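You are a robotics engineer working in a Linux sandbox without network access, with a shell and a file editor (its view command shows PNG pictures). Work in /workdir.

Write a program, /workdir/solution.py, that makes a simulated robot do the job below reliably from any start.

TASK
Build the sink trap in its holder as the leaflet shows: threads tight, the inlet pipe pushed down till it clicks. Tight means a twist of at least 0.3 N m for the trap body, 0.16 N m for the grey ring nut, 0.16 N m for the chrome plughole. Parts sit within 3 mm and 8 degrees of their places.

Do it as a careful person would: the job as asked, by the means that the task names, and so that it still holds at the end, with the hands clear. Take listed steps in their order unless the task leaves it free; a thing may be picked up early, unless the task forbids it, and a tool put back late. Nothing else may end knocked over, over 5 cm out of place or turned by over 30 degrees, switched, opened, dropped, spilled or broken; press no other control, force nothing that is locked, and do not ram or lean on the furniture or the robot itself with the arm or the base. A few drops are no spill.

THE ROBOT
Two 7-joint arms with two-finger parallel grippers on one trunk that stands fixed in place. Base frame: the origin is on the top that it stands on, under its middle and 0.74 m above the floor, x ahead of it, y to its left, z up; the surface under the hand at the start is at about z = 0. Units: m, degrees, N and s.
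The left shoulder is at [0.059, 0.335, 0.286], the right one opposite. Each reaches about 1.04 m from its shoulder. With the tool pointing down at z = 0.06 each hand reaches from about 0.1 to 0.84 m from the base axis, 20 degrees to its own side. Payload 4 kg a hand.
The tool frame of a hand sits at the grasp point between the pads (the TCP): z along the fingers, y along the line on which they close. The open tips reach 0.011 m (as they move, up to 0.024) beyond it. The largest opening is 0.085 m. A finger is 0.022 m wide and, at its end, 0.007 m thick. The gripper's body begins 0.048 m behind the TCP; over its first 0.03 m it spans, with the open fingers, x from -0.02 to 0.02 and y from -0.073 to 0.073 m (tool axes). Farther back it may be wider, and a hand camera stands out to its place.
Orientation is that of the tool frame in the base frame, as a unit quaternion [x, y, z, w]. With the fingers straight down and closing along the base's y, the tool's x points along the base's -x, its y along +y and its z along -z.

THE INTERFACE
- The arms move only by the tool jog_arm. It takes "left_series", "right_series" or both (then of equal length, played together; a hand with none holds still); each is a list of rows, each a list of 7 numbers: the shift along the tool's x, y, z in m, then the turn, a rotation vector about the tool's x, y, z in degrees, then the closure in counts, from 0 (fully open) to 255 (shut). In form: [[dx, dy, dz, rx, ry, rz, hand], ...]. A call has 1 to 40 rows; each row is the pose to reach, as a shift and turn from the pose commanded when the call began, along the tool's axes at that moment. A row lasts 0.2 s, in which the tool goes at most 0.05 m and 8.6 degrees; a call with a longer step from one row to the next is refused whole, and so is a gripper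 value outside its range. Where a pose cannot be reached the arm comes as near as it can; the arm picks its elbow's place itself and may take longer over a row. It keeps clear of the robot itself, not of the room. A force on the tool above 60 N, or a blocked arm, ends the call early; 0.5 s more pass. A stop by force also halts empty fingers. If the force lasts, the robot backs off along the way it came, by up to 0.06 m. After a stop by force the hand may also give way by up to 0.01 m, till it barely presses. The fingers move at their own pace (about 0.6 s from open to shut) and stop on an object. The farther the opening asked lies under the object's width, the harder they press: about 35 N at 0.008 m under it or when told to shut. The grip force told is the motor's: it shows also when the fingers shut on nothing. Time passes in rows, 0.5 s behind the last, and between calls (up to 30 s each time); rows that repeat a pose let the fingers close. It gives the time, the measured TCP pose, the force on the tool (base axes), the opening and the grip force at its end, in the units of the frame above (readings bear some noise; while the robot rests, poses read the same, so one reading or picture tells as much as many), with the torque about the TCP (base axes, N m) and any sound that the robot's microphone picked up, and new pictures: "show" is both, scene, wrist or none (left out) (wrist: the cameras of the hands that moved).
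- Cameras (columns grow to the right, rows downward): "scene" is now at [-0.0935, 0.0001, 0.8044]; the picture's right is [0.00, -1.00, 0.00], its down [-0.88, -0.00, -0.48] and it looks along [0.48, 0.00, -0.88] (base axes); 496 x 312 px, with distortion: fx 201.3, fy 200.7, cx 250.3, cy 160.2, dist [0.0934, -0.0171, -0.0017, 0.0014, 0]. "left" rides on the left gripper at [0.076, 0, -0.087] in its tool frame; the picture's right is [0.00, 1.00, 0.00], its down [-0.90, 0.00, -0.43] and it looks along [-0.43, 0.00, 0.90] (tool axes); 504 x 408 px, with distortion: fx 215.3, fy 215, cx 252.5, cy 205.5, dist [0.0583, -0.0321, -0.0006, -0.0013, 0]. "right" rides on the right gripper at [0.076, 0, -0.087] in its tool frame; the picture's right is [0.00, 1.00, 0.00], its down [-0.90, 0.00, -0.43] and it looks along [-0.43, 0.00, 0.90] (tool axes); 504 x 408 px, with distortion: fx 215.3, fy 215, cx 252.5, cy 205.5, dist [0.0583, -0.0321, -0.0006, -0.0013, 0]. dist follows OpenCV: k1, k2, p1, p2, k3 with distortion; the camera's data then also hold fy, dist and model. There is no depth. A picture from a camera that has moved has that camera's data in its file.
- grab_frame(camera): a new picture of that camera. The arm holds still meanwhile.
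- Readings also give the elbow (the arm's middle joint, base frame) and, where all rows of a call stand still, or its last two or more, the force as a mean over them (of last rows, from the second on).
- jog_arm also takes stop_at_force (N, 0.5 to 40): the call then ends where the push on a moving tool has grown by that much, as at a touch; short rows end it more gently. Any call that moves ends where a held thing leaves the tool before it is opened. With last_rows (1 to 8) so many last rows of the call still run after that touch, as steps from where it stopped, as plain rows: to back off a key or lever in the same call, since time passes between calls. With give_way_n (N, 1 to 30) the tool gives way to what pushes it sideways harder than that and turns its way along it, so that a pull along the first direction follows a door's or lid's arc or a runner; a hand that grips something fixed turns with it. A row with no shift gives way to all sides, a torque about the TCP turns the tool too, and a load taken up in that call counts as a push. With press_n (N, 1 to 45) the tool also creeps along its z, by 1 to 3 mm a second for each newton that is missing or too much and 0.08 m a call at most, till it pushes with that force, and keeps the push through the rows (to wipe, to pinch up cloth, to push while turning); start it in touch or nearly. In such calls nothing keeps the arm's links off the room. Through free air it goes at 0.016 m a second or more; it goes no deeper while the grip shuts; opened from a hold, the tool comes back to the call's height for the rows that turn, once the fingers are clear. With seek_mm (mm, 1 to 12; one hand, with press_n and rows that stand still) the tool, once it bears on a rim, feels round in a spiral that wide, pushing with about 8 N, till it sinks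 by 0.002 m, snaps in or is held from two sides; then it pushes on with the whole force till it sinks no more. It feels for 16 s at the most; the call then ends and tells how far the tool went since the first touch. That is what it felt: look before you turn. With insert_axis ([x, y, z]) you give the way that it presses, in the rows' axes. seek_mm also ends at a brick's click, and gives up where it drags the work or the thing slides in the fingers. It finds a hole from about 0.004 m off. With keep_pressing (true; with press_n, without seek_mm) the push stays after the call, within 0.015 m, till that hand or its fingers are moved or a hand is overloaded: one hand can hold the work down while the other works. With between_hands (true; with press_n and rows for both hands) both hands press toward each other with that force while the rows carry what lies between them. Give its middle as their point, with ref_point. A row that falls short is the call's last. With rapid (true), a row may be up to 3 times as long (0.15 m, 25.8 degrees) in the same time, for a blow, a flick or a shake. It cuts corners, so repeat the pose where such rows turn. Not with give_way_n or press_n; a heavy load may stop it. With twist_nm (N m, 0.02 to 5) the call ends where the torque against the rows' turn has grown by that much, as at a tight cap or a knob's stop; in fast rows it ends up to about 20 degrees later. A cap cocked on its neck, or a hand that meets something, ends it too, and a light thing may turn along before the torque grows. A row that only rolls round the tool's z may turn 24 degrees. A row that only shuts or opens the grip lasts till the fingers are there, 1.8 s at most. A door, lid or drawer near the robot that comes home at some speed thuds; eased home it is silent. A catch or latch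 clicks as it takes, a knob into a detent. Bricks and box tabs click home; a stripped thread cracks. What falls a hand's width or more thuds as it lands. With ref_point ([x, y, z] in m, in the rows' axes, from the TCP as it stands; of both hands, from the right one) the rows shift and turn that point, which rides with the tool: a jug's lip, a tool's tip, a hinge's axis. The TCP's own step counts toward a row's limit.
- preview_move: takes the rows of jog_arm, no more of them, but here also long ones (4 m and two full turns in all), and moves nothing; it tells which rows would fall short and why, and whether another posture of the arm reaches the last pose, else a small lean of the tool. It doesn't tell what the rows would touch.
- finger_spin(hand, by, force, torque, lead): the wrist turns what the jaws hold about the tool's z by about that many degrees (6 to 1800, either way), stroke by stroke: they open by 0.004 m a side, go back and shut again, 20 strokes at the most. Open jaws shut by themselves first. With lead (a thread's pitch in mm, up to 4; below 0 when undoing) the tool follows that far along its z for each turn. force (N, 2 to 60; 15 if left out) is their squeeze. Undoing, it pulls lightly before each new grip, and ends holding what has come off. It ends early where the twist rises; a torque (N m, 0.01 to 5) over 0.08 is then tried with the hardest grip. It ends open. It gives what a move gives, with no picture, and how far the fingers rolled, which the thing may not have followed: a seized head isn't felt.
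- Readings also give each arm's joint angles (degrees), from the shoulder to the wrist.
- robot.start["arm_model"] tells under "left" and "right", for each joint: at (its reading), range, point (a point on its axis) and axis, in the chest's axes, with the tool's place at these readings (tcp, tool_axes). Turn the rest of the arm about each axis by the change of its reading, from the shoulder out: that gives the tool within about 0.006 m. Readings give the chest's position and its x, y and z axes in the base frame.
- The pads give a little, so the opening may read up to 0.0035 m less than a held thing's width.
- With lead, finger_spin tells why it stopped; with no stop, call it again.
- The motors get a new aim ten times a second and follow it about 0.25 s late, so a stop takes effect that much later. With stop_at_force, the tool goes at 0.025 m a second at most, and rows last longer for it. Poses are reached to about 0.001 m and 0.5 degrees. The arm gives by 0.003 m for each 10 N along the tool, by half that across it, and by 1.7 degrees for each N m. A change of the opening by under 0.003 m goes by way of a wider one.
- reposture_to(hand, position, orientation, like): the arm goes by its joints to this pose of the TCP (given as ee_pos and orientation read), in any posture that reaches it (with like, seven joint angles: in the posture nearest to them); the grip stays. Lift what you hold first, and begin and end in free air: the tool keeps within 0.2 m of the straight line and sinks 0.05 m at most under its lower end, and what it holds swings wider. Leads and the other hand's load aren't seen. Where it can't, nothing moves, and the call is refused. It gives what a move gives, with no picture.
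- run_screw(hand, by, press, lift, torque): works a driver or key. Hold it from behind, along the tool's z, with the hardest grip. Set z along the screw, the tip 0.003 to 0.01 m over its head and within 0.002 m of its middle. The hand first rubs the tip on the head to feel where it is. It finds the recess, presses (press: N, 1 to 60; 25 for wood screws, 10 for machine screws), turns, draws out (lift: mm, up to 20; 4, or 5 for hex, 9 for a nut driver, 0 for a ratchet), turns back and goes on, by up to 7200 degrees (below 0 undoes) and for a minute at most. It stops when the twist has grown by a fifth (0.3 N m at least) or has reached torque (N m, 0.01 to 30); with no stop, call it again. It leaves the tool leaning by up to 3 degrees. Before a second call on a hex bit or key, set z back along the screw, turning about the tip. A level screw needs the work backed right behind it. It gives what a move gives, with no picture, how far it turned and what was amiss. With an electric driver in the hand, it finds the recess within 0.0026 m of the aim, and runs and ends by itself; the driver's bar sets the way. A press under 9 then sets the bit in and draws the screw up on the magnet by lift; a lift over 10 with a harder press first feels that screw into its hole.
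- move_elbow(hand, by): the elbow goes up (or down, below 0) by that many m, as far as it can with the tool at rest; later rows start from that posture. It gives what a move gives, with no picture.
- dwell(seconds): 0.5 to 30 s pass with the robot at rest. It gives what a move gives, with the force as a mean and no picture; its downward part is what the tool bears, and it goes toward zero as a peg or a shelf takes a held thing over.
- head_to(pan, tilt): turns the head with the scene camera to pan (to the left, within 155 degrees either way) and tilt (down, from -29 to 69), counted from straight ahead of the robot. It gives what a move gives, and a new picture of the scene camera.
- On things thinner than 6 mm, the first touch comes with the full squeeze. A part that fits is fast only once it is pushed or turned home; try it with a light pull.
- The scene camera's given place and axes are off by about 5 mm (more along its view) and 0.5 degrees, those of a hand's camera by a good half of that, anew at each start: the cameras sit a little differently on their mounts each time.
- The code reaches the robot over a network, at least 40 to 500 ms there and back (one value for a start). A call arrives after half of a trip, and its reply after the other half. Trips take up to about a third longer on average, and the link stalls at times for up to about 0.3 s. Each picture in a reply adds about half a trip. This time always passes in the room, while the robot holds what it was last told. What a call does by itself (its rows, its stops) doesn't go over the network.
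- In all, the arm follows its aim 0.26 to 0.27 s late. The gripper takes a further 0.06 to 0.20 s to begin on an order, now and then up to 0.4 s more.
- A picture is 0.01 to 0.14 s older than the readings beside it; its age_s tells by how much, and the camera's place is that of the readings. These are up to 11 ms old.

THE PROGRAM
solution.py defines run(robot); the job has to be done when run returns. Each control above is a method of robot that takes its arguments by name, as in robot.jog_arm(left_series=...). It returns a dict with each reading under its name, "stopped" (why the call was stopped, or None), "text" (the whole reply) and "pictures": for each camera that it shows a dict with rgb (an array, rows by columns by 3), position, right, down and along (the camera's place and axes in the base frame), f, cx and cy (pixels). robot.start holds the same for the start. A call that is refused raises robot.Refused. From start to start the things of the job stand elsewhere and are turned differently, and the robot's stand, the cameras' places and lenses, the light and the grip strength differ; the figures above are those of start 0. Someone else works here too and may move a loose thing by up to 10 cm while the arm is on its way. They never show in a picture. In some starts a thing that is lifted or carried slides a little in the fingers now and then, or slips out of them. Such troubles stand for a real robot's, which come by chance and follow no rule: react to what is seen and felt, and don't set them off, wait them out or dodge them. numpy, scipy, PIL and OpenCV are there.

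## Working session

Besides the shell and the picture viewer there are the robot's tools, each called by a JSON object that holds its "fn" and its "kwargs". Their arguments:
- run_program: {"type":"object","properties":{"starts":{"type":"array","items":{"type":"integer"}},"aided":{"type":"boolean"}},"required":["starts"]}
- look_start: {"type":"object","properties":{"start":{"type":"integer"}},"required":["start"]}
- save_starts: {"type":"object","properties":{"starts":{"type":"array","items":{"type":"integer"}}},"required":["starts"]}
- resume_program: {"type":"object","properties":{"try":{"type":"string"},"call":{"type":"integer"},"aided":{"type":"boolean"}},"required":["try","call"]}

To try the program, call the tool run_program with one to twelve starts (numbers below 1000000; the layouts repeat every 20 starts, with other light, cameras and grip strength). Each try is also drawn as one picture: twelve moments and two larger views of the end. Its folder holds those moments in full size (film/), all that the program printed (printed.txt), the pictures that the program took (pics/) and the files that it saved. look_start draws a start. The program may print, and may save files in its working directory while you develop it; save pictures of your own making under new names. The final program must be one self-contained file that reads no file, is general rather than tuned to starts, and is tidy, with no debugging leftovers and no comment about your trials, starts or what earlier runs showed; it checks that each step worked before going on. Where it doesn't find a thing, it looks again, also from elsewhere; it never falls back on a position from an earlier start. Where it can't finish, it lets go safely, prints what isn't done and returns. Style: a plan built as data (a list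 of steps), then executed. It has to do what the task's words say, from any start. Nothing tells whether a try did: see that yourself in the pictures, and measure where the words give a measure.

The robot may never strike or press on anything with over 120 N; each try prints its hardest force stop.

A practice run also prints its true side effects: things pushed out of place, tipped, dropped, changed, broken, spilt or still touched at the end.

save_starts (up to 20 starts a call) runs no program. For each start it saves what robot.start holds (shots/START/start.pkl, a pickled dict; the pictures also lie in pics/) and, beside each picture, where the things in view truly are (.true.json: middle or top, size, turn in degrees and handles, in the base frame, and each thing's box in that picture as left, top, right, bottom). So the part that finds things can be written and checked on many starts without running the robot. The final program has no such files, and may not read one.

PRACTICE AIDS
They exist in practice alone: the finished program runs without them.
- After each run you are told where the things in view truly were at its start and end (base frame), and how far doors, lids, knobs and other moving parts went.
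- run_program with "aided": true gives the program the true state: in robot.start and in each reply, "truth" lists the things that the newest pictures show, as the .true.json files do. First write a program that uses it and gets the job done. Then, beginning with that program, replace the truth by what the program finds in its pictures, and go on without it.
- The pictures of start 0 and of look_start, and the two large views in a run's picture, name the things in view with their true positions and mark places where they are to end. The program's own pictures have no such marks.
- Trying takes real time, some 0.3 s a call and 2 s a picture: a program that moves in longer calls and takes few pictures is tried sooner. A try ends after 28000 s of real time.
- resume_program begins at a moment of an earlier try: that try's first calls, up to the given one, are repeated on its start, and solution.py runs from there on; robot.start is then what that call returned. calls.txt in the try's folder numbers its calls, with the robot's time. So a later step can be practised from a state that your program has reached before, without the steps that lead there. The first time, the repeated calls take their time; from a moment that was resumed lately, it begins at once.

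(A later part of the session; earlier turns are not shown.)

{"fn": "run_program", "kwargs": {"starts": [40,41,42,43,44,45,46,47,48,49,50,51], "aided": false}}

```text
start 40: the program ran to its end; ended at 955 s after 398 calls; force stops 0; side effects: none; picture: runs/037_start40/film.png
truly, at the start (base frame, m): trap bottom middle [0.401, 0.115, 0.026], turned -4.0 degrees; black sealing ring middle [0.26, 0.038, 0.012], turned -116.0 degrees; red seal middle [0.243, 0.147, 0.006], turned -42.0 degrees; blue stopper middle [0.349, -0.192, 0.014], turned 151.0 degrees; trap body middle [0.488, 0.224, 0.036], turned -7.0 degrees; grey ring nut middle [0.272, -0.132, 0.009], turned -175.0 degrees; inlet pipe middle [0.179, -0.251, 0.036], turned 103.0 degrees; chrome plughole middle [0.268, -0.226, 0.014], turned -169.0 degrees; trap leaflet middle [0.593, -0.127, 0.133], turned -93.0 degrees; cross handle middle [0.368, 0.54, 0.142], turned -90.0 degrees; brass tap head middle [0.368, 0.54, 0.111], turned -90.0 degrees; red scrap tray middle [0.298, 0.36, 0.009], turned -90.0 degrees; tap leaflet middle [0.631, 0.52, 0.133], turned -90.0 degrees; seal rest middle [0.26, 0.038, 0.005], turned -116.0 degrees
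truly, at the end (base frame, m): trap bottom middle [0.368, -0.03, 0.032], turned -32.0 degrees; blue stopper middle [0.369, -0.03, 0.176], turned 161.0 degrees; trap body middle [0.367, -0.044, 0.085], turned -96.0 degrees; grey ring nut middle [0.368, -0.03, 0.123], turned -109.0 degrees; inlet pipe middle [0.368, -0.03, 0.123], turned 152.0 degrees; chrome plughole middle [0.368, -0.03, 0.157], turned -127.0 degrees; cross handle middle [0.368, 0.54, 0.142], turned -90.0 degrees; brass tap head middle [0.368, 0.54, 0.111], turned -90.0 degrees; dark peg middle [0.258, -0.618, 0.065], turned -90.0 degrees; pale dowel middle [0.208, -0.618, 0.049], turned -90.0 degrees; pale dowel middle [0.258, -0.568, 0.049], turned -90.0 degrees; pale dowel middle [0.208, -0.568, 0.049], turned -90.0 degrees; pale dowel middle [0.158, -0.618, 0.049], turned -90.0 degrees; pale dowel middle [0.158, -0.568, 0.049], turned -90.0 degrees; dowel block middle [0.208, -0.593, 0.013], turned -90.0 degrees; rack foot middle [0.31, -0.685, 0.02], turned -90.0 degrees

start 41: the program ran to its end; ended at 930 s after 383 calls; force stops 0; side effects: none; picture: runs/037_start41/film.png
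truly, at the start (base frame, m): trap bottom middle [0.351, 0.223, 0.026], turned -49.0 degrees; black sealing ring middle [0.265, 0.072, 0.012], turned -108.0 degrees; red seal middle [0.474, 0.116, 0.006], turned -98.0 degrees; blue stopper middle [0.248, -0.193, 0.014], turned -118.0 degrees; trap body middle [0.159, 0.05, 0.036], turned 106.0 degrees; grey ring nut middle [0.196, -0.072, 0.009], turned 122.0 degrees; inlet pipe middle [0.321, -0.177, 0.036], turned 168.0 degrees; chrome plughole middle [0.472, -0.135, 0.014], turned -149.0 degrees; cross handle middle [0.368, 0.54, 0.142], turned -90.0 degrees; red scrap tray middle [0.298, 0.36, 0.009], turned -90.0 degrees; trap leaflet middle [0.631, -0.05, 0.133], turned -91.0 degrees; brass tap head middle [0.368, 0.54, 0.111], turned -90.0 degrees; tap leaflet middle [0.632, 0.52, 0.133], turned -90.0 degrees; seal rest middle [0.265, 0.072, 0.005], turned -108.0 degrees
truly, at the end (base frame, m): trap bottom middle [0.368, -0.03, 0.032], turned -89.0 degrees; blue stopper middle [0.368, -0.031, 0.176], turned -106.0 degrees; trap body middle [0.368, -0.045, 0.085], turned -90.0 degrees; grey ring nut middle [0.368, -0.03, 0.123], turned 134.0 degrees; inlet pipe middle [0.368, -0.03, 0.123], turned -179.0 degrees; chrome plughole middle [0.368, -0.03, 0.157], turned -140.0 degrees; cross handle middle [0.368, 0.54, 0.142], turned -90.0 degrees; brass tap head middle [0.368, 0.54, 0.111], turned -90.0 degrees; dark peg middle [0.258, -0.618, 0.065], turned -90.0 degrees; pale dowel middle [0.208, -0.618, 0.049], turned -90.0 degrees; pale dowel middle [0.258, -0.568, 0.049], turned -90.0 degrees; pale dowel middle [0.208, -0.568, 0.049], turned -90.0 degrees; pale dowel middle [0.158, -0.618, 0.049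], turned -90.0 degrees; pale dowel middle [0.158, -0.568, 0.049], turned -90.0 degrees; dowel block middle [0.208, -0.593, 0.013], turned -90.0 degrees; rack foot middle [0.31, -0.685, 0.02], turned -90.0 degrees

start 42: the program ran to its end; ended at 993 s after 391 calls; force stops 0; side effects: none; picture: runs/037_start42/film.png
truly, at the start (base frame, m): trap bottom middle [0.24, -0.005, 0.026], turned -61.0 degrees; black sealing ring middle [0.307, 0.116, 0.012], turned -113.0 degrees; red seal middle [0.251, 0.25, 0.006], turned 127.0 degrees; blue stopper middle [0.169, -0.222, 0.014], turned -20.0 degrees; trap body middle [0.462, 0.202, 0.036], turned 130.0 degrees; grey ring nut middle [0.437, 0.079, 0.009], turned -72.0 degrees; inlet pipe middle [0.421, -0.195, 0.036], turned 72.0 degrees; chrome plughole middle [0.306, -0.138, 0.014], turned 151.0 degrees; trap leaflet middle [0.631, -0.044, 0.133], turned -90.0 degrees; cross handle middle [0.368, 0.54, 0.142], turned -90.0 degrees; red scrap tray middle [0.298, 0.36, 0.009], turned -90.0 degrees; brass tap head middle [0.368, 0.54, 0.111], turned -90.0 degrees; seal rest middle [0.307, 0.116, 0.005], turned -113.0 degrees; tap leaflet middle [0.631, 0.52, 0.133], turned -90.0 degrees
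truly, at the end (base frame, m): trap bottom middle [0.368, -0.029, 0.032], turned -31.0 degrees; blue stopper middle [0.367, -0.029, 0.178], turned -18.0 degrees; trap body middle [0.367, -0.044, 0.085], turned -94.0 degrees; grey ring nut middle [0.368, -0.029, 0.123], turned -54.0 degrees; inlet pipe middle [0.368, -0.029, 0.123], turned 106.0 degrees; chrome plughole middle [0.368, -0.029, 0.16], turned -144.0 degrees; cross handle middle [0.368, 0.54, 0.142], turned -90.0 degrees; brass tap head middle [0.368, 0.54, 0.111], turned -90.0 degrees; dark peg middle [0.258, -0.618, 0.065], turned -90.0 degrees; pale dowel middle [0.208, -0.618, 0.049], turned -90.0 degrees; pale dowel middle [0.258, -0.568, 0.049], turned -90.0 degrees; pale dowel middle [0.208, -0.568, 0.049], turned -90.0 degrees; pale dowel middle [0.158, -0.618, 0.049], turned -90.0 degrees; pale dowel middle [0.158, -0.568, 0.049], turned -90.0 degrees; dowel block middle [0.208, -0.593, 0.013], turned -90.0 degrees; rack foot middle [0.31, -0.685, 0.02], turned -90.0 degrees

start 43: the program ran to its end; ended at 861 s after 377 calls; force stops 0; side effects: none; picture: runs/037_start43/film.png
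truly, at the start (base frame, m): trap bottom middle [0.255, -0.258, 0.026], turned -80.0 degrees; black sealing ring middle [0.32, 0.018, 0.012], turned -119.0 degrees; red seal middle [0.373, 0.117, 0.006], turned 158.0 degrees; blue stopper middle [0.258, -0.129, 0.014], turned 97.0 degrees; trap body middle [0.134, 0.027, 0.036], turned -127.0 degrees; grey ring nut middle [0.369, -0.367, 0.009], turned 171.0 degrees; inlet pipe middle [0.409, -0.253, 0.036], turned -49.0 degrees; chrome plughole middle [0.451, 0.001, 0.014], turned 89.0 degrees; trap leaflet middle [0.628, -0.214, 0.133], turned -90.0 degrees; seal rest middle [0.32, 0.018, 0.005], turned -119.0 degrees; tap leaflet middle [0.632, 0.42, 0.133], turned -90.0 degrees; cross handle middle [0.368, 0.44, 0.142], turned -90.0 degrees
truly, at the end (base frame, m): trap bottom middle [0.368, -0.13, 0.032], turned -89.0 degrees; blue stopper middle [0.368, -0.13, 0.176], turned 117.0 degrees; trap body middle [0.368, -0.145, 0.085], turned -89.0 degrees; grey ring nut middle [0.368, -0.13, 0.123], turned -153.0 degrees; inlet pipe middle [0.368, -0.13, 0.123], turned -11.0 degrees; chrome plughole middle [0.368, -0.13, 0.157], turned 97.0 degrees; cross handle middle [0.368, 0.44, 0.142], turned -90.0 degrees; dark peg middle [0.258, -0.718, 0.065], turned -90.0 degrees; pale dowel middle [0.258, -0.668, 0.049], turned -90.0 degrees; pale dowel middle [0.208, -0.668, 0.049], turned -90.0 degrees; pale dowel middle [0.158, -0.668, 0.049], turned -90.0 degrees; pale dowel middle [0.208, -0.718, 0.049], turned -90.0 degrees; brass tap head middle [0.368, 0.44, 0.111], turned -90.0 degrees; pale dowel middle [0.158, -0.718, 0.049], turned -90.0 degrees; dowel block middle [0.208, -0.693, 0.013], turned -90.0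 degrees; rack foot middle [0.31, -0.785, 0.02], turned -90.0 degrees

start 44: the program ran to its end; ended at 1016 s after 437 calls; force stops 0; side effects: none; picture: runs/037_start44/film.png
truly, at the start (base frame, m): trap bottom middle [0.267, -0.034, 0.026], turned 48.0 degrees; black sealing ring middle [0.277, 0.11, 0.012], turned -108.0 degrees; red seal middle [0.221, 0.262, 0.006], turned 129.0 degrees; blue stopper middle [0.3, -0.292, 0.014], turned -20.0 degrees; trap body middle [0.394, 0.122, 0.036], turned 164.0 degrees; grey ring nut middle [0.429, -0.161, 0.009], turned 34.0 degrees; inlet pipe middle [0.418, -0.256, 0.036], turned -48.0 degrees; chrome plughole middle [0.174, 0.048, 0.014], turned 79.0 degrees; trap leaflet middle [0.627, -0.051, 0.133], turned -90.0 degrees; seal rest middle [0.277, 0.11, 0.005], turned -108.0 degrees; red scrap tray middle [0.298, 0.36, 0.009], turned -90.0 degrees; cross handle middle [0.368, 0.54, 0.142], turned -90.0 degrees; tap leaflet middle [0.632, 0.52, 0.133], turned -90.0 degrees; brass tap head middle [0.368, 0.54, 0.111], turned -90.0 degrees
truly, at the end (base frame, m): trap bottom middle [0.368, -0.03, 0.032], turned 92.0 degrees; black sealing ring middle [0.368, -0.03, 0.046], turned -126.0 degrees; blue stopper middle [0.368, -0.031, 0.176], turned 10.0 degrees; trap body middle [0.368, -0.044, 0.085], turned -89.0 degrees; grey ring nut middle [0.368, -0.03, 0.123], turned -2.0 degrees; inlet pipe middle [0.368, -0.03, 0.123], turned -14.0 degrees; chrome plughole middle [0.368, -0.03, 0.157], turned 55.0 degrees; cross handle middle [0.368, 0.54, 0.142], turned -90.0 degrees; brass tap head middle [0.368, 0.54, 0.111], turned -90.0 degrees; dark peg middle [0.258,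 -0.618, 0.065], turned -90.0 degrees; pale dowel middle [0.208, -0.618, 0.049], turned -90.0 degrees; pale dowel middle [0.258, -0.568, 0.049], turned -90.0 degrees; pale dowel middle [0.208, -0.568, 0.049], turned -90.0 degrees; pale dowel middle [0.158, -0.618, 0.049], turned -90.0 degrees; pale dowel middle [0.158, -0.568, 0.049], turned -90.0 degrees; dowel block middle [0.208, -0.593, 0.013], turned -90.0 degrees

start 45: the program ran to its end; ended at 69 s after 34 calls; force stops 0; side effects: none; picture: runs/037_start45/film.png
truly, at the start (base frame, m): trap bottom middle [0.231, -0.194, 0.026], turned 131.0 degrees; black sealing ring middle [0.334, 0.064, 0.012], turned -57.0 degrees; red seal middle [0.18, -0.027, 0.006], turned -55.0 degrees; blue stopper middle [0.388, -0.328, 0.014], turned 23.0 degrees; trap body middle [0.455, 0.192, 0.036], turned -77.0 degrees; grey ring nut middle [0.472, -0.053, 0.009], turned 127.0 degrees; inlet pipe middle [0.383, -0.212, 0.036], turned -19.0 degrees; chrome plughole middle [0.349, -0.456, 0.014], turned -111.0 degrees; trap leaflet middle [0.632, -0.141, 0.133], turned -91.0 degrees; seal rest middle [0.334, 0.064, 0.005], turned -57.0 degrees
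truly, at the end (base frame, m): trap bottom middle [0.231, -0.194, 0.026], turned 131.0 degrees; black sealing ring middle [0.334, 0.064, 0.012], turned -57.0 degrees; red seal middle [0.18, -0.027, 0.006], turned -55.0 degrees; blue stopper middle [0.388, -0.328, 0.014], turned 23.0 degrees; trap body middle [0.455, 0.192, 0.036], turned -77.0 degrees; grey ring nut middle [0.472, -0.053, 0.009], turned 127.0 degrees; inlet pipe middle [0.383, -0.212, 0.036], turned -19.0 degrees; chrome plughole middle [0.349, -0.456, 0.014], turned -111.0 degrees; cross handle middle [0.368, 0.44, 0.142], turned -90.0 degrees; dark peg middle [0.258, -0.718, 0.065], turned -90.0 degrees; pale dowel middle [0.258, -0.668, 0.049], turned -90.0 degrees; pale dowel middle [0.208, -0.668, 0.049], turned -90.0 degrees; pale dowel middle [0.158, -0.668, 0.049], turned -90.0 degrees; pale dowel middle [0.208, -0.718, 0.049], turned -90.0 degrees; brass tap head middle [0.368, 0.44, 0.111], turned -90.0 degrees; pale dowel middle [0.158, -0.718, 0.049], turned -90.0 degrees
stopped because it found no way there; nothing moved; not done: find the holder and the parts; set the trap bottom into the holder; lay the black ring over its thread; make room for the outlet; screw on the trap body; lay in the red seal; screw on the grey ring nut; push in the inlet pipe till it clicks; screw in the chrome plughole; put in the blue stopper

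start 46: the program ran to its end; ended at 907 s after 394 calls; force stops 0; side effects: none; picture: runs/037_start46/film.png
truly, at the start (base frame, m): trap bottom middle [0.423, 0.295, 0.026], turned -13.0 degrees; black sealing ring middle [0.326, 0.132, 0.012], turned -105.0 degrees; red seal middle [0.123, 0.133, 0.006], turned 11.0 degrees; blue stopper middle [0.394, -0.152, 0.014], turned 68.0 degrees; trap body middle [0.436, 0.137, 0.036], turned -90.0 degrees; grey ring nut middle [0.129, -0.187, 0.009], turned 59.0 degrees; inlet pipe middle [0.355, -0.296, 0.036], turned 177.0 degrees; chrome plughole middle [0.174, -0.012, 0.014], turned 108.0 degrees; trap leaflet middle [0.62, -0.145, 0.133], turned -89.0 degrees; cross handle middle [0.368, 0.54, 0.142], turned -90.0 degrees; brass tap head middle [0.368, 0.54, 0.111], turned -90.0 degrees; red scrap tray middle [0.298, 0.36, 0.009], turned -90.0 degrees; tap leaflet middle [0.631, 0.52, 0.133], turned -90.0 degrees; seal rest middle [0.326, 0.132, 0.005], turned -105.0 degrees
truly, at the end (base frame, m): trap bottom middle [0.368, -0.03, 0.032], turned -29.0 degrees; blue stopper middle [0.367, -0.029, 0.176], turned 139.0 degrees; trap body middle [0.368, -0.044, 0.085], turned -90.0 degrees; grey ring nut middle [0.368, -0.03, 0.123], turned 83.0 degrees; inlet pipe middle [0.368, -0.03, 0.123], turned -149.0 degrees; chrome plughole middle [0.368, -0.03, 0.157], turned 98.0 degrees; cross handle middle [0.368, 0.54, 0.142], turned -90.0 degrees; brass tap head middle [0.368, 0.54, 0.111], turned -90.0 degrees; dark peg middle [0.258, -0.618, 0.065], turned -90.0 degrees; pale dowel middle [0.208, -0.618, 0.049], turned -90.0 degrees; pale dowel middle [0.258, -0.568, 0.049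], turned -90.0 degrees; pale dowel middle [0.208, -0.568, 0.049], turned -90.0 degrees; pale dowel middle [0.158, -0.618, 0.049], turned -90.0 degrees; pale dowel middle [0.158, -0.568, 0.049], turned -90.0 degrees; dowel block middle [0.208, -0.593, 0.013], turned -90.0 degrees; rack foot middle [0.31, -0.685, 0.02], turned -90.0 degrees

start 47: the program ran to its end; ended at 830 s after 368 calls; force stops 0; side effects: none; picture: runs/037_start47/film.png
truly, at the start (base frame, m): trap bottom middle [0.161, 0.1, 0.026], turned -21.0 degrees; black sealing ring middle [0.282, 0.138, 0.012], turned -69.0 degrees; red seal middle [0.226, -0.085, 0.006], turned -107.0 degrees; blue stopper middle [0.443, -0.219, 0.014], turned -153.0 degrees; trap body middle [0.403, 0.135, 0.036], turned -105.0 degrees; grey ring nut middle [0.398, -0.122, 0.009], turned 71.0 degrees; inlet pipe middle [0.489, -0.082, 0.036], turned -91.0 degrees; chrome plughole middle [0.277, -0.261, 0.014], turned -68.0 degrees; trap leaflet middle [0.632, -0.03, 0.133], turned -90.0 degrees; seal rest middle [0.282, 0.138, 0.005], turned -69.0 degrees; red scrap tray middle [0.298, 0.36, 0.009], turned -90.0 degrees; cross handle middle [0.368, 0.54, 0.142], turned -90.0 degrees; tap leaflet middle [0.632, 0.52, 0.133], turned -90.0 degrees; brass tap head middle [0.368, 0.54, 0.111], turned -90.0 degrees
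truly, at the end (base frame, m): trap bottom middle [0.369, -0.03, 0.032], turned -29.0 degrees; blue stopper middle [0.369, -0.03, 0.176], turned -133.0 degrees; trap body middle [0.368, -0.044, 0.085], turned -92.0 degrees; grey ring nut middle [0.369, -0.03, 0.123], turned 82.0 degrees; inlet pipe middle [0.369, -0.03, 0.123], turned -88.0 degrees; chrome plughole middle [0.369, -0.03, 0.157], turned -44.0 degrees; cross handle middle [0.368, 0.54, 0.142], turned -90.0 degrees; brass tap head middle [0.368, 0.54, 0.111], turned -90.0 degrees; dark peg middle [0.258, -0.618, 0.065], turned -90.0 degrees; pale dowel middle [0.208, -0.618, 0.049], turned -90.0 degrees; pale dowel middle [0.258, -0.568, 0.049], turned -90.0 degrees; pale dowel middle [0.208, -0.568, 0.049], turned -90.0 degrees; pale dowel middle [0.158, -0.618, 0.049], turned -90.0 degrees; pale dowel middle [0.158, -0.568, 0.049], turned -90.0 degrees; dowel block middle [0.208, -0.593, 0.013], turned -90.0 degrees; rack foot middle [0.31, -0.685, 0.02], turned -90.0 degrees

start 48: the program ran to its end; ended at 1017 s after 420 calls; force stops 0; side effects: none; picture: runs/037_start48/film.png
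truly, at the start (base frame, m): trap bottom middle [0.278, -0.146, 0.026], turned -98.0 degrees; black sealing ring middle [0.215, 0.176, 0.012], turned -100.0 degrees; red seal middle [0.213, 0.291, 0.006], turned 153.0 degrees; blue stopper middle [0.158, -0.293, 0.014], turned 62.0 degrees; trap body middle [0.324, 0.171, 0.036], turned 50.0 degrees; grey ring nut middle [0.083, 0.111, 0.009], turned -7.0 degrees; inlet pipe middle [0.384, -0.11, 0.036], turned -9.0 degrees; chrome plughole middle [0.0, -0.102, 0.014], turned 12.0 degrees; trap leaflet middle [0.532, 0.02, 0.133], turned -90.0 degrees; tap leaflet middle [0.531, 0.57, 0.133], turned -90.0 degrees; cross handle middle [0.268, 0.59, 0.142], turned -90.0 degrees; brass tap head middle [0.268, 0.59, 0.111], turned -90.0 degrees; seal rest middle [0.215, 0.176, 0.005], turned -100.0 degrees; red scrap tray middle [0.198, 0.41, 0.009], turned -90.0 degrees
truly, at the end (base frame, m): trap bottom middle [0.268, 0.02, 0.032], turned -88.0 degrees; blue stopper middle [0.267, 0.02, 0.176], turned -59.0 degrees; trap body middle [0.268, 0.006, 0.085], turned -90.0 degrees; grey ring nut middle [0.268, 0.02, 0.123], turned -32.0 degrees; inlet pipe middle [0.268, 0.02, 0.123], turned 36.0 degrees; chrome plughole middle [0.268, 0.02, 0.157], turned 83.0 degrees; cross handle middle [0.268, 0.59, 0.142], turned -90.0 degrees; brass tap head middle [0.268, 0.59, 0.111], turned -90.0 degrees; dark peg middle [0.158, -0.568, 0.065], turned -90.0 degrees; pale dowel middle [0.158, -0.518, 0.049], turned -90.0 degrees; pale dowel middle [0.108, -0.568, 0.049], turned -90.0 degrees; rack foot middle [0.21, -0.635, 0.02], turned -90.0 degrees; pale dowel middle [0.108, -0.518, 0.049], turned -90.0 degrees; pale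 dowel middle [0.058, -0.568, 0.049], turned -90.0 degrees; pale dowel middle [0.058, -0.518, 0.049], turned -90.0 degrees; dowel block middle [0.108, -0.543, 0.013], turned -90.0 degrees

start 49: the program ran to its end; ended at 853 s after 395 calls; force stops 0; side effects: none; picture: runs/037_start49/film.png
truly, at the start (base frame, m): trap bottom middle [0.228, 0.002, 0.026], turned 122.0 degrees; black sealing ring middle [0.335, 0.105, 0.012], turned -123.0 degrees; red seal middle [0.46, 0.232, 0.006], turned 135.0 degrees; blue stopper middle [0.118, -0.135, 0.014], turned -98.0 degrees; trap body middle [0.455, 0.084, 0.036], turned 150.0 degrees; grey ring nut middle [0.272, -0.188, 0.009], turned 79.0 degrees; inlet pipe middle [0.149, -0.265, 0.036], turned 50.0 degrees; chrome plughole middle [0.381, -0.219, 0.014], turned 53.0 degrees; trap leaflet middle [0.627, -0.036, 0.133], turned -91.0 degrees; seal rest middle [0.335, 0.105, 0.005], turned -123.0 degrees; red scrap tray middle [0.298, 0.36, 0.009], turned -90.0 degrees; cross handle middle [0.368, 0.54, 0.142], turned -90.0 degrees; brass tap head middle [0.368, 0.54, 0.111], turned -90.0 degrees
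truly, at the end (base frame, m): trap bottom middle [0.368, -0.029, 0.032], turned 150.0 degrees; blue stopper middle [0.369, -0.029, 0.176], turned -78.0 degrees; trap body middle [0.368, -0.044, 0.085], turned -91.0 degrees; grey ring nut middle [0.368, -0.029, 0.123], turned 96.0 degrees; inlet pipe middle [0.368, -0.029, 0.123], turned 61.0 degrees; chrome plughole middle [0.368, -0.029, 0.157], turned 94.0 degrees; cross handle middle [0.368, 0.54, 0.142], turned -90.0 degrees; brass tap head middle [0.368, 0.54, 0.111], turned -90.0 degrees; dark peg middle [0.258, -0.618, 0.065], turned -90.0 degrees; pale dowel middle [0.208, -0.618, 0.049], turned -90.0 degrees; pale dowel middle [0.258, -0.568, 0.049], turned -90.0 degrees; pale dowel middle [0.208, -0.568, 0.049], turned -90.0 degrees; pale dowel middle [0.158, -0.618, 0.049], turned -90.0 degrees; pale dowel middle [0.158, -0.568, 0.049], turned -90.0 degrees; dowel block middle [0.208, -0.593, 0.013], turned -90.0 degrees; rack foot middle [0.31, -0.685, 0.02], turned -90.0 degrees

start 50: the program ran to its end; ended at 987 s after 408 calls; force stops 0; side effects: none; picture: runs/037_start50/film.png
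truly, at the start (base frame, m): trap bottom middle [0.409, 0.196, 0.026], turned -72.0 degrees; black sealing ring middle [0.221, 0.026, 0.012], turned -100.0 degrees; red seal middle [0.306, 0.052, 0.006], turned -79.0 degrees; blue stopper middle [0.357, -0.225, 0.014], turned 70.0 degrees; trap body middle [0.304, 0.17, 0.036], turned 99.0 degrees; grey ring nut middle [0.288, -0.299, 0.009], turned -88.0 degrees; inlet pipe middle [0.247, -0.059, 0.036], turned -146.0 degrees; chrome plughole middle [0.375, -0.334, 0.014], turned 150.0 degrees; cross handle middle [0.368, 0.49, 0.142], turned -90.0 degrees; brass tap head middle [0.368, 0.49, 0.111], turned -90.0 degrees; trap leaflet middle [0.611, -0.176, 0.133], turned -88.0 degrees; tap leaflet middle [0.632, 0.47, 0.133], turned -90.0 degrees; red scrap tray middle [0.298, 0.31, 0.009], turned -90.0 degrees; seal rest middle [0.221, 0.026, 0.005], turned -100.0 degrees
truly, at the end (base frame, m): trap bottom middle [0.368, -0.08, 0.032], turned -89.0 degrees; blue stopper middle [0.368, -0.08, 0.176], turned 89.0 degrees; trap body middle [0.368, -0.094, 0.085], turned -90.0 degrees; grey ring nut middle [0.368, -0.08, 0.123], turned -33.0 degrees; inlet pipe middle [0.368, -0.08, 0.123], turned -122.0 degrees; chrome plughole middle [0.368, -0.08, 0.157], turned -160.0 degrees; cross handle middle [0.368, 0.49, 0.142], turned -90.0 degrees; dark peg middle [0.258, -0.668, 0.065], turned -90.0 degrees; pale dowel middle [0.258, -0.618, 0.049], turned -90.0 degrees; brass tap head middle [0.368, 0.49, 0.111], turned -90.0 degrees; pale dowel middle [0.208, -0.618, 0.049], turned -90.0 degrees; pale dowel middle [0.208, -0.668, 0.049], turned -90.0 degrees; pale dowel middle [0.158, -0.618, 0.049], turned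 -90.0 degrees; pale dowel middle [0.158, -0.668, 0.049], turned -90.0 degrees; dowel block middle [0.208, -0.643, 0.013], turned -90.0 degrees; rack foot middle [0.31, -0.735, 0.02], turned -90.0 degrees

start 51: the program ran to its end; ended at 856 s after 365 calls; force stops 0; side effects: none; picture: runs/037_start51/film.png
truly, at the start (base frame, m): trap bottom middle [0.368, 0.266, 0.026], turned 152.0 degrees; black sealing ring middle [0.338, 0.149, 0.012], turned -77.0 degrees; red seal middle [0.144, -0.042, 0.006], turned 89.0 degrees; blue stopper middle [0.146, 0.064, 0.014], turned 173.0 degrees; trap body middle [0.243, 0.251, 0.036], turned -109.0 degrees; grey ring nut middle [0.419, -0.131, 0.009], turned 140.0 degrees; inlet pipe middle [0.29, -0.108, 0.036], turned 145.0 degrees; chrome plughole middle [0.313, -0.225, 0.014], turned 171.0 degrees; tap leaflet middle [0.582, 0.57, 0.133], turned -90.0 degrees; trap leaflet middle [0.582, 0.02, 0.133], turned -90.0 degrees; cross handle middle [0.318, 0.59, 0.142], turned -90.0 degrees; brass tap head middle [0.318, 0.59, 0.111], turned -90.0 degrees; seal rest middle [0.338, 0.149, 0.005], turned -77.0 degrees; red scrap tray middle [0.248, 0.41, 0.009], turned -90.0 degrees
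truly, at the end (base frame, m): trap bottom middle [0.318, 0.019, 0.032], turned 90.0 degrees; blue stopper middle [0.317, 0.019, 0.176], turned 133.0 degrees; trap body middle [0.317, 0.005, 0.085], turned -92.0 degrees; grey ring nut middle [0.318, 0.019, 0.123], turned 146.0 degrees; inlet pipe middle [0.318, 0.019, 0.123], turned 145.0 degrees; chrome plughole middle [0.318, 0.019, 0.157], turned -155.0 degrees; cross handle middle [0.318, 0.59, 0.142], turned -90.0 degrees; brass tap head middle [0.318, 0.59, 0.111], turned -90.0 degrees; dark peg middle [0.208, -0.568, 0.065], turned -90.0 degrees; pale dowel middle [0.158, -0.568, 0.049], turned -90.0 degrees; pale dowel middle [0.208, -0.518, 0.049], turned -90.0 degrees; pale dowel middle [0.158, -0.518, 0.049], turned -90.0 degrees; pale dowel middle [0.108, -0.568, 0.049], turned -90.0 degrees; rack foot middle [0.26, -0.635, 0.02], turned -90.0 degrees; pale dowel middle [0.108, -0.518, 0.049], turned -90.0 degrees; dowel block middle [0.158, -0.543, 0.013], turned -90.0 degrees
```

```bash
cd /workdir; grep -n -E "screw_into_pipe|^##" runs/037_start42/log.txt | awk -F: '$1>380' | sed -E 's/screw_into_pipe\///; s/ J\[[^]]*\]//' | grep -A200 "done: push" | cut -c1-230
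```

```text
(no output)
```

```bash
cd /workdir && sed -E 's/ z\[.*J\[/ J[/' runs/037_start45/log.txt | cut -c1-200; tail -5 runs/037_start45/calls.txt | cut -c1-400
```

```text
1 survey/park/travel/go/move l t5.8 p[0.2514, 0.6201, 0.3589] y149.9 J[-38, 4, 21, 92, -2, 83, 89] 
2 survey/park/reposture l t7.6 p[0.2502, 0.6202, 0.3596] y149.9 J[-55, 5, 2, 92, 0, 83, 87] 
3 survey/park/travel/go/move r t12.4 p[0.2508, -0.6197, 0.3596] y-150.2 J[53, -17, 93, 94, 17, 86, 68] 
4 survey/park/reposture r t17.9 p[0.2501, -0.6198, 0.36] y-149.9 J[-53, 4, 4, 92, 0, 83, 87] 
5 survey/overview/travel/go/move l t20.9 p[0.3186, 0.3319, 0.3208] y90.1 J[-26, -6, -22, 109, -2, 77, 94] 
6 survey/overview/look PIC 0
7 survey/overview/travel/go/move l t23.5 p[0.4016, 0.1189, 0.3181] y90.2 J[2, 17, -41, 88, 11, 79, 47] 
8 survey/overview/look PIC 1
9 survey/overview/travel/go/move l t25.9 p[0.2007, 0.1, 0.3192] y90.2 J[7, -5, -46, 108, -4, 76, 38] 
10 survey/overview/look PIC 2
11 survey/overview/use/park/travel/go/move l t31.0 p[0.2498, 0.6185, 0.363] y150.2 J[-45, 4, 13, 92, -1, 84, 88] 
12 survey/overview/use/park/reposture l t32.1 p[0.2501, 0.6197, 0.3598] y150.1 J[-55, 5, 3, 92, 0, 84, 87] 
13 survey/overview/travel/go/move r t35.1 p[0.3208, -0.3306, 0.3196] y-90.0 J[-30, -6, -26, 109, -3, 76, 95] 
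14 survey/overview/look PIC 3
15 survey/overview/travel/go/move r t37.8 p[0.401, -0.1201, 0.3242] y-90.1 J[1, 16, -40, 88, 11, 79, 48] 
16 survey/overview/look PIC 4
17 survey/overview/travel/go/move r t40.2 p[0.1995, -0.0989, 0.3164] y-90.2 J[8, -6, -46, 108, -4, 76, 38] 
18 survey/overview/look PIC 5
19 survey/measure_holder/travel/go/move r t47.5 p[0.3475, -0.085, 0.3019] y113.5 J[14, 13, -32, 95, 7, 74, -114] 
20 survey/measure_holder/move r t48.9 p[0.3483, -0.084, 0.1991] y113.7 J[16, 20, -32, 107, 12, 56, -119] 
21 survey/measure_holder/look PIC 6
22 survey/measure_holder/move r t50.5 p[0.3593, -0.1095, 0.1204] y113.7 J[16, 27, -27, 115, 17, 42, -120] 
23 survey/measure_holder/look PIC 7
24 survey/measure_holder/move r t54.2 p[0.3497, -0.1386, 0.1194] y-146.4 J[-6, 33, -56, 120, 39, 47, -40] 
25 survey/measure_holder/look PIC 8
26 survey/measure_holder/move r t55.8 p[0.3687, -0.1293, 0.201] y-146.0 J[-12, 29, -64, 108, 30, 62, -30] 
27 survey/measure_holder/look PIC 9
28 survey/measure_holder/move r t59.6 p[0.4006, -0.164, 0.1985] y-46.4 J[-24, 49, -89, 107, 50, 78, 56] 
29 survey/measure_holder/look PIC 10
30 survey/measure_holder/move r t61.2 p[0.3812, -0.144, 0.1199] y-46.4 J[-17, 54, -80, 115, 59, 68, 45] 
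31 survey/measure_holder/look PIC 11
##    holder right [ 0.3675 -0.1301  0.    ] 0.3 0.99
32 survey/measure_holder/use/park/travel/rise/move r t64.6 p[0.3831, -0.1412, 0.2988] y-46.4 J[-23, 42, -96, 96, 42, 90, 58] 
33 survey/measure_holder/use/park/travel/go/move r t68.7 p[0.2489, -0.6222, 0.3623] y-149.9 J[-113, 40, -106, 90, 39, 100, 41] 
## stopped because it found no way there; nothing moved; not done: find the holder and the parts; set the trap bottom into the holder; lay the black ring over its thread; make room for the outlet; scr
29 59.6 s grab_frame
30 61.2 s jog_arm
31 61.2 s grab_frame
32 64.6 s jog_arm
33 68.7 s jog_arm
```

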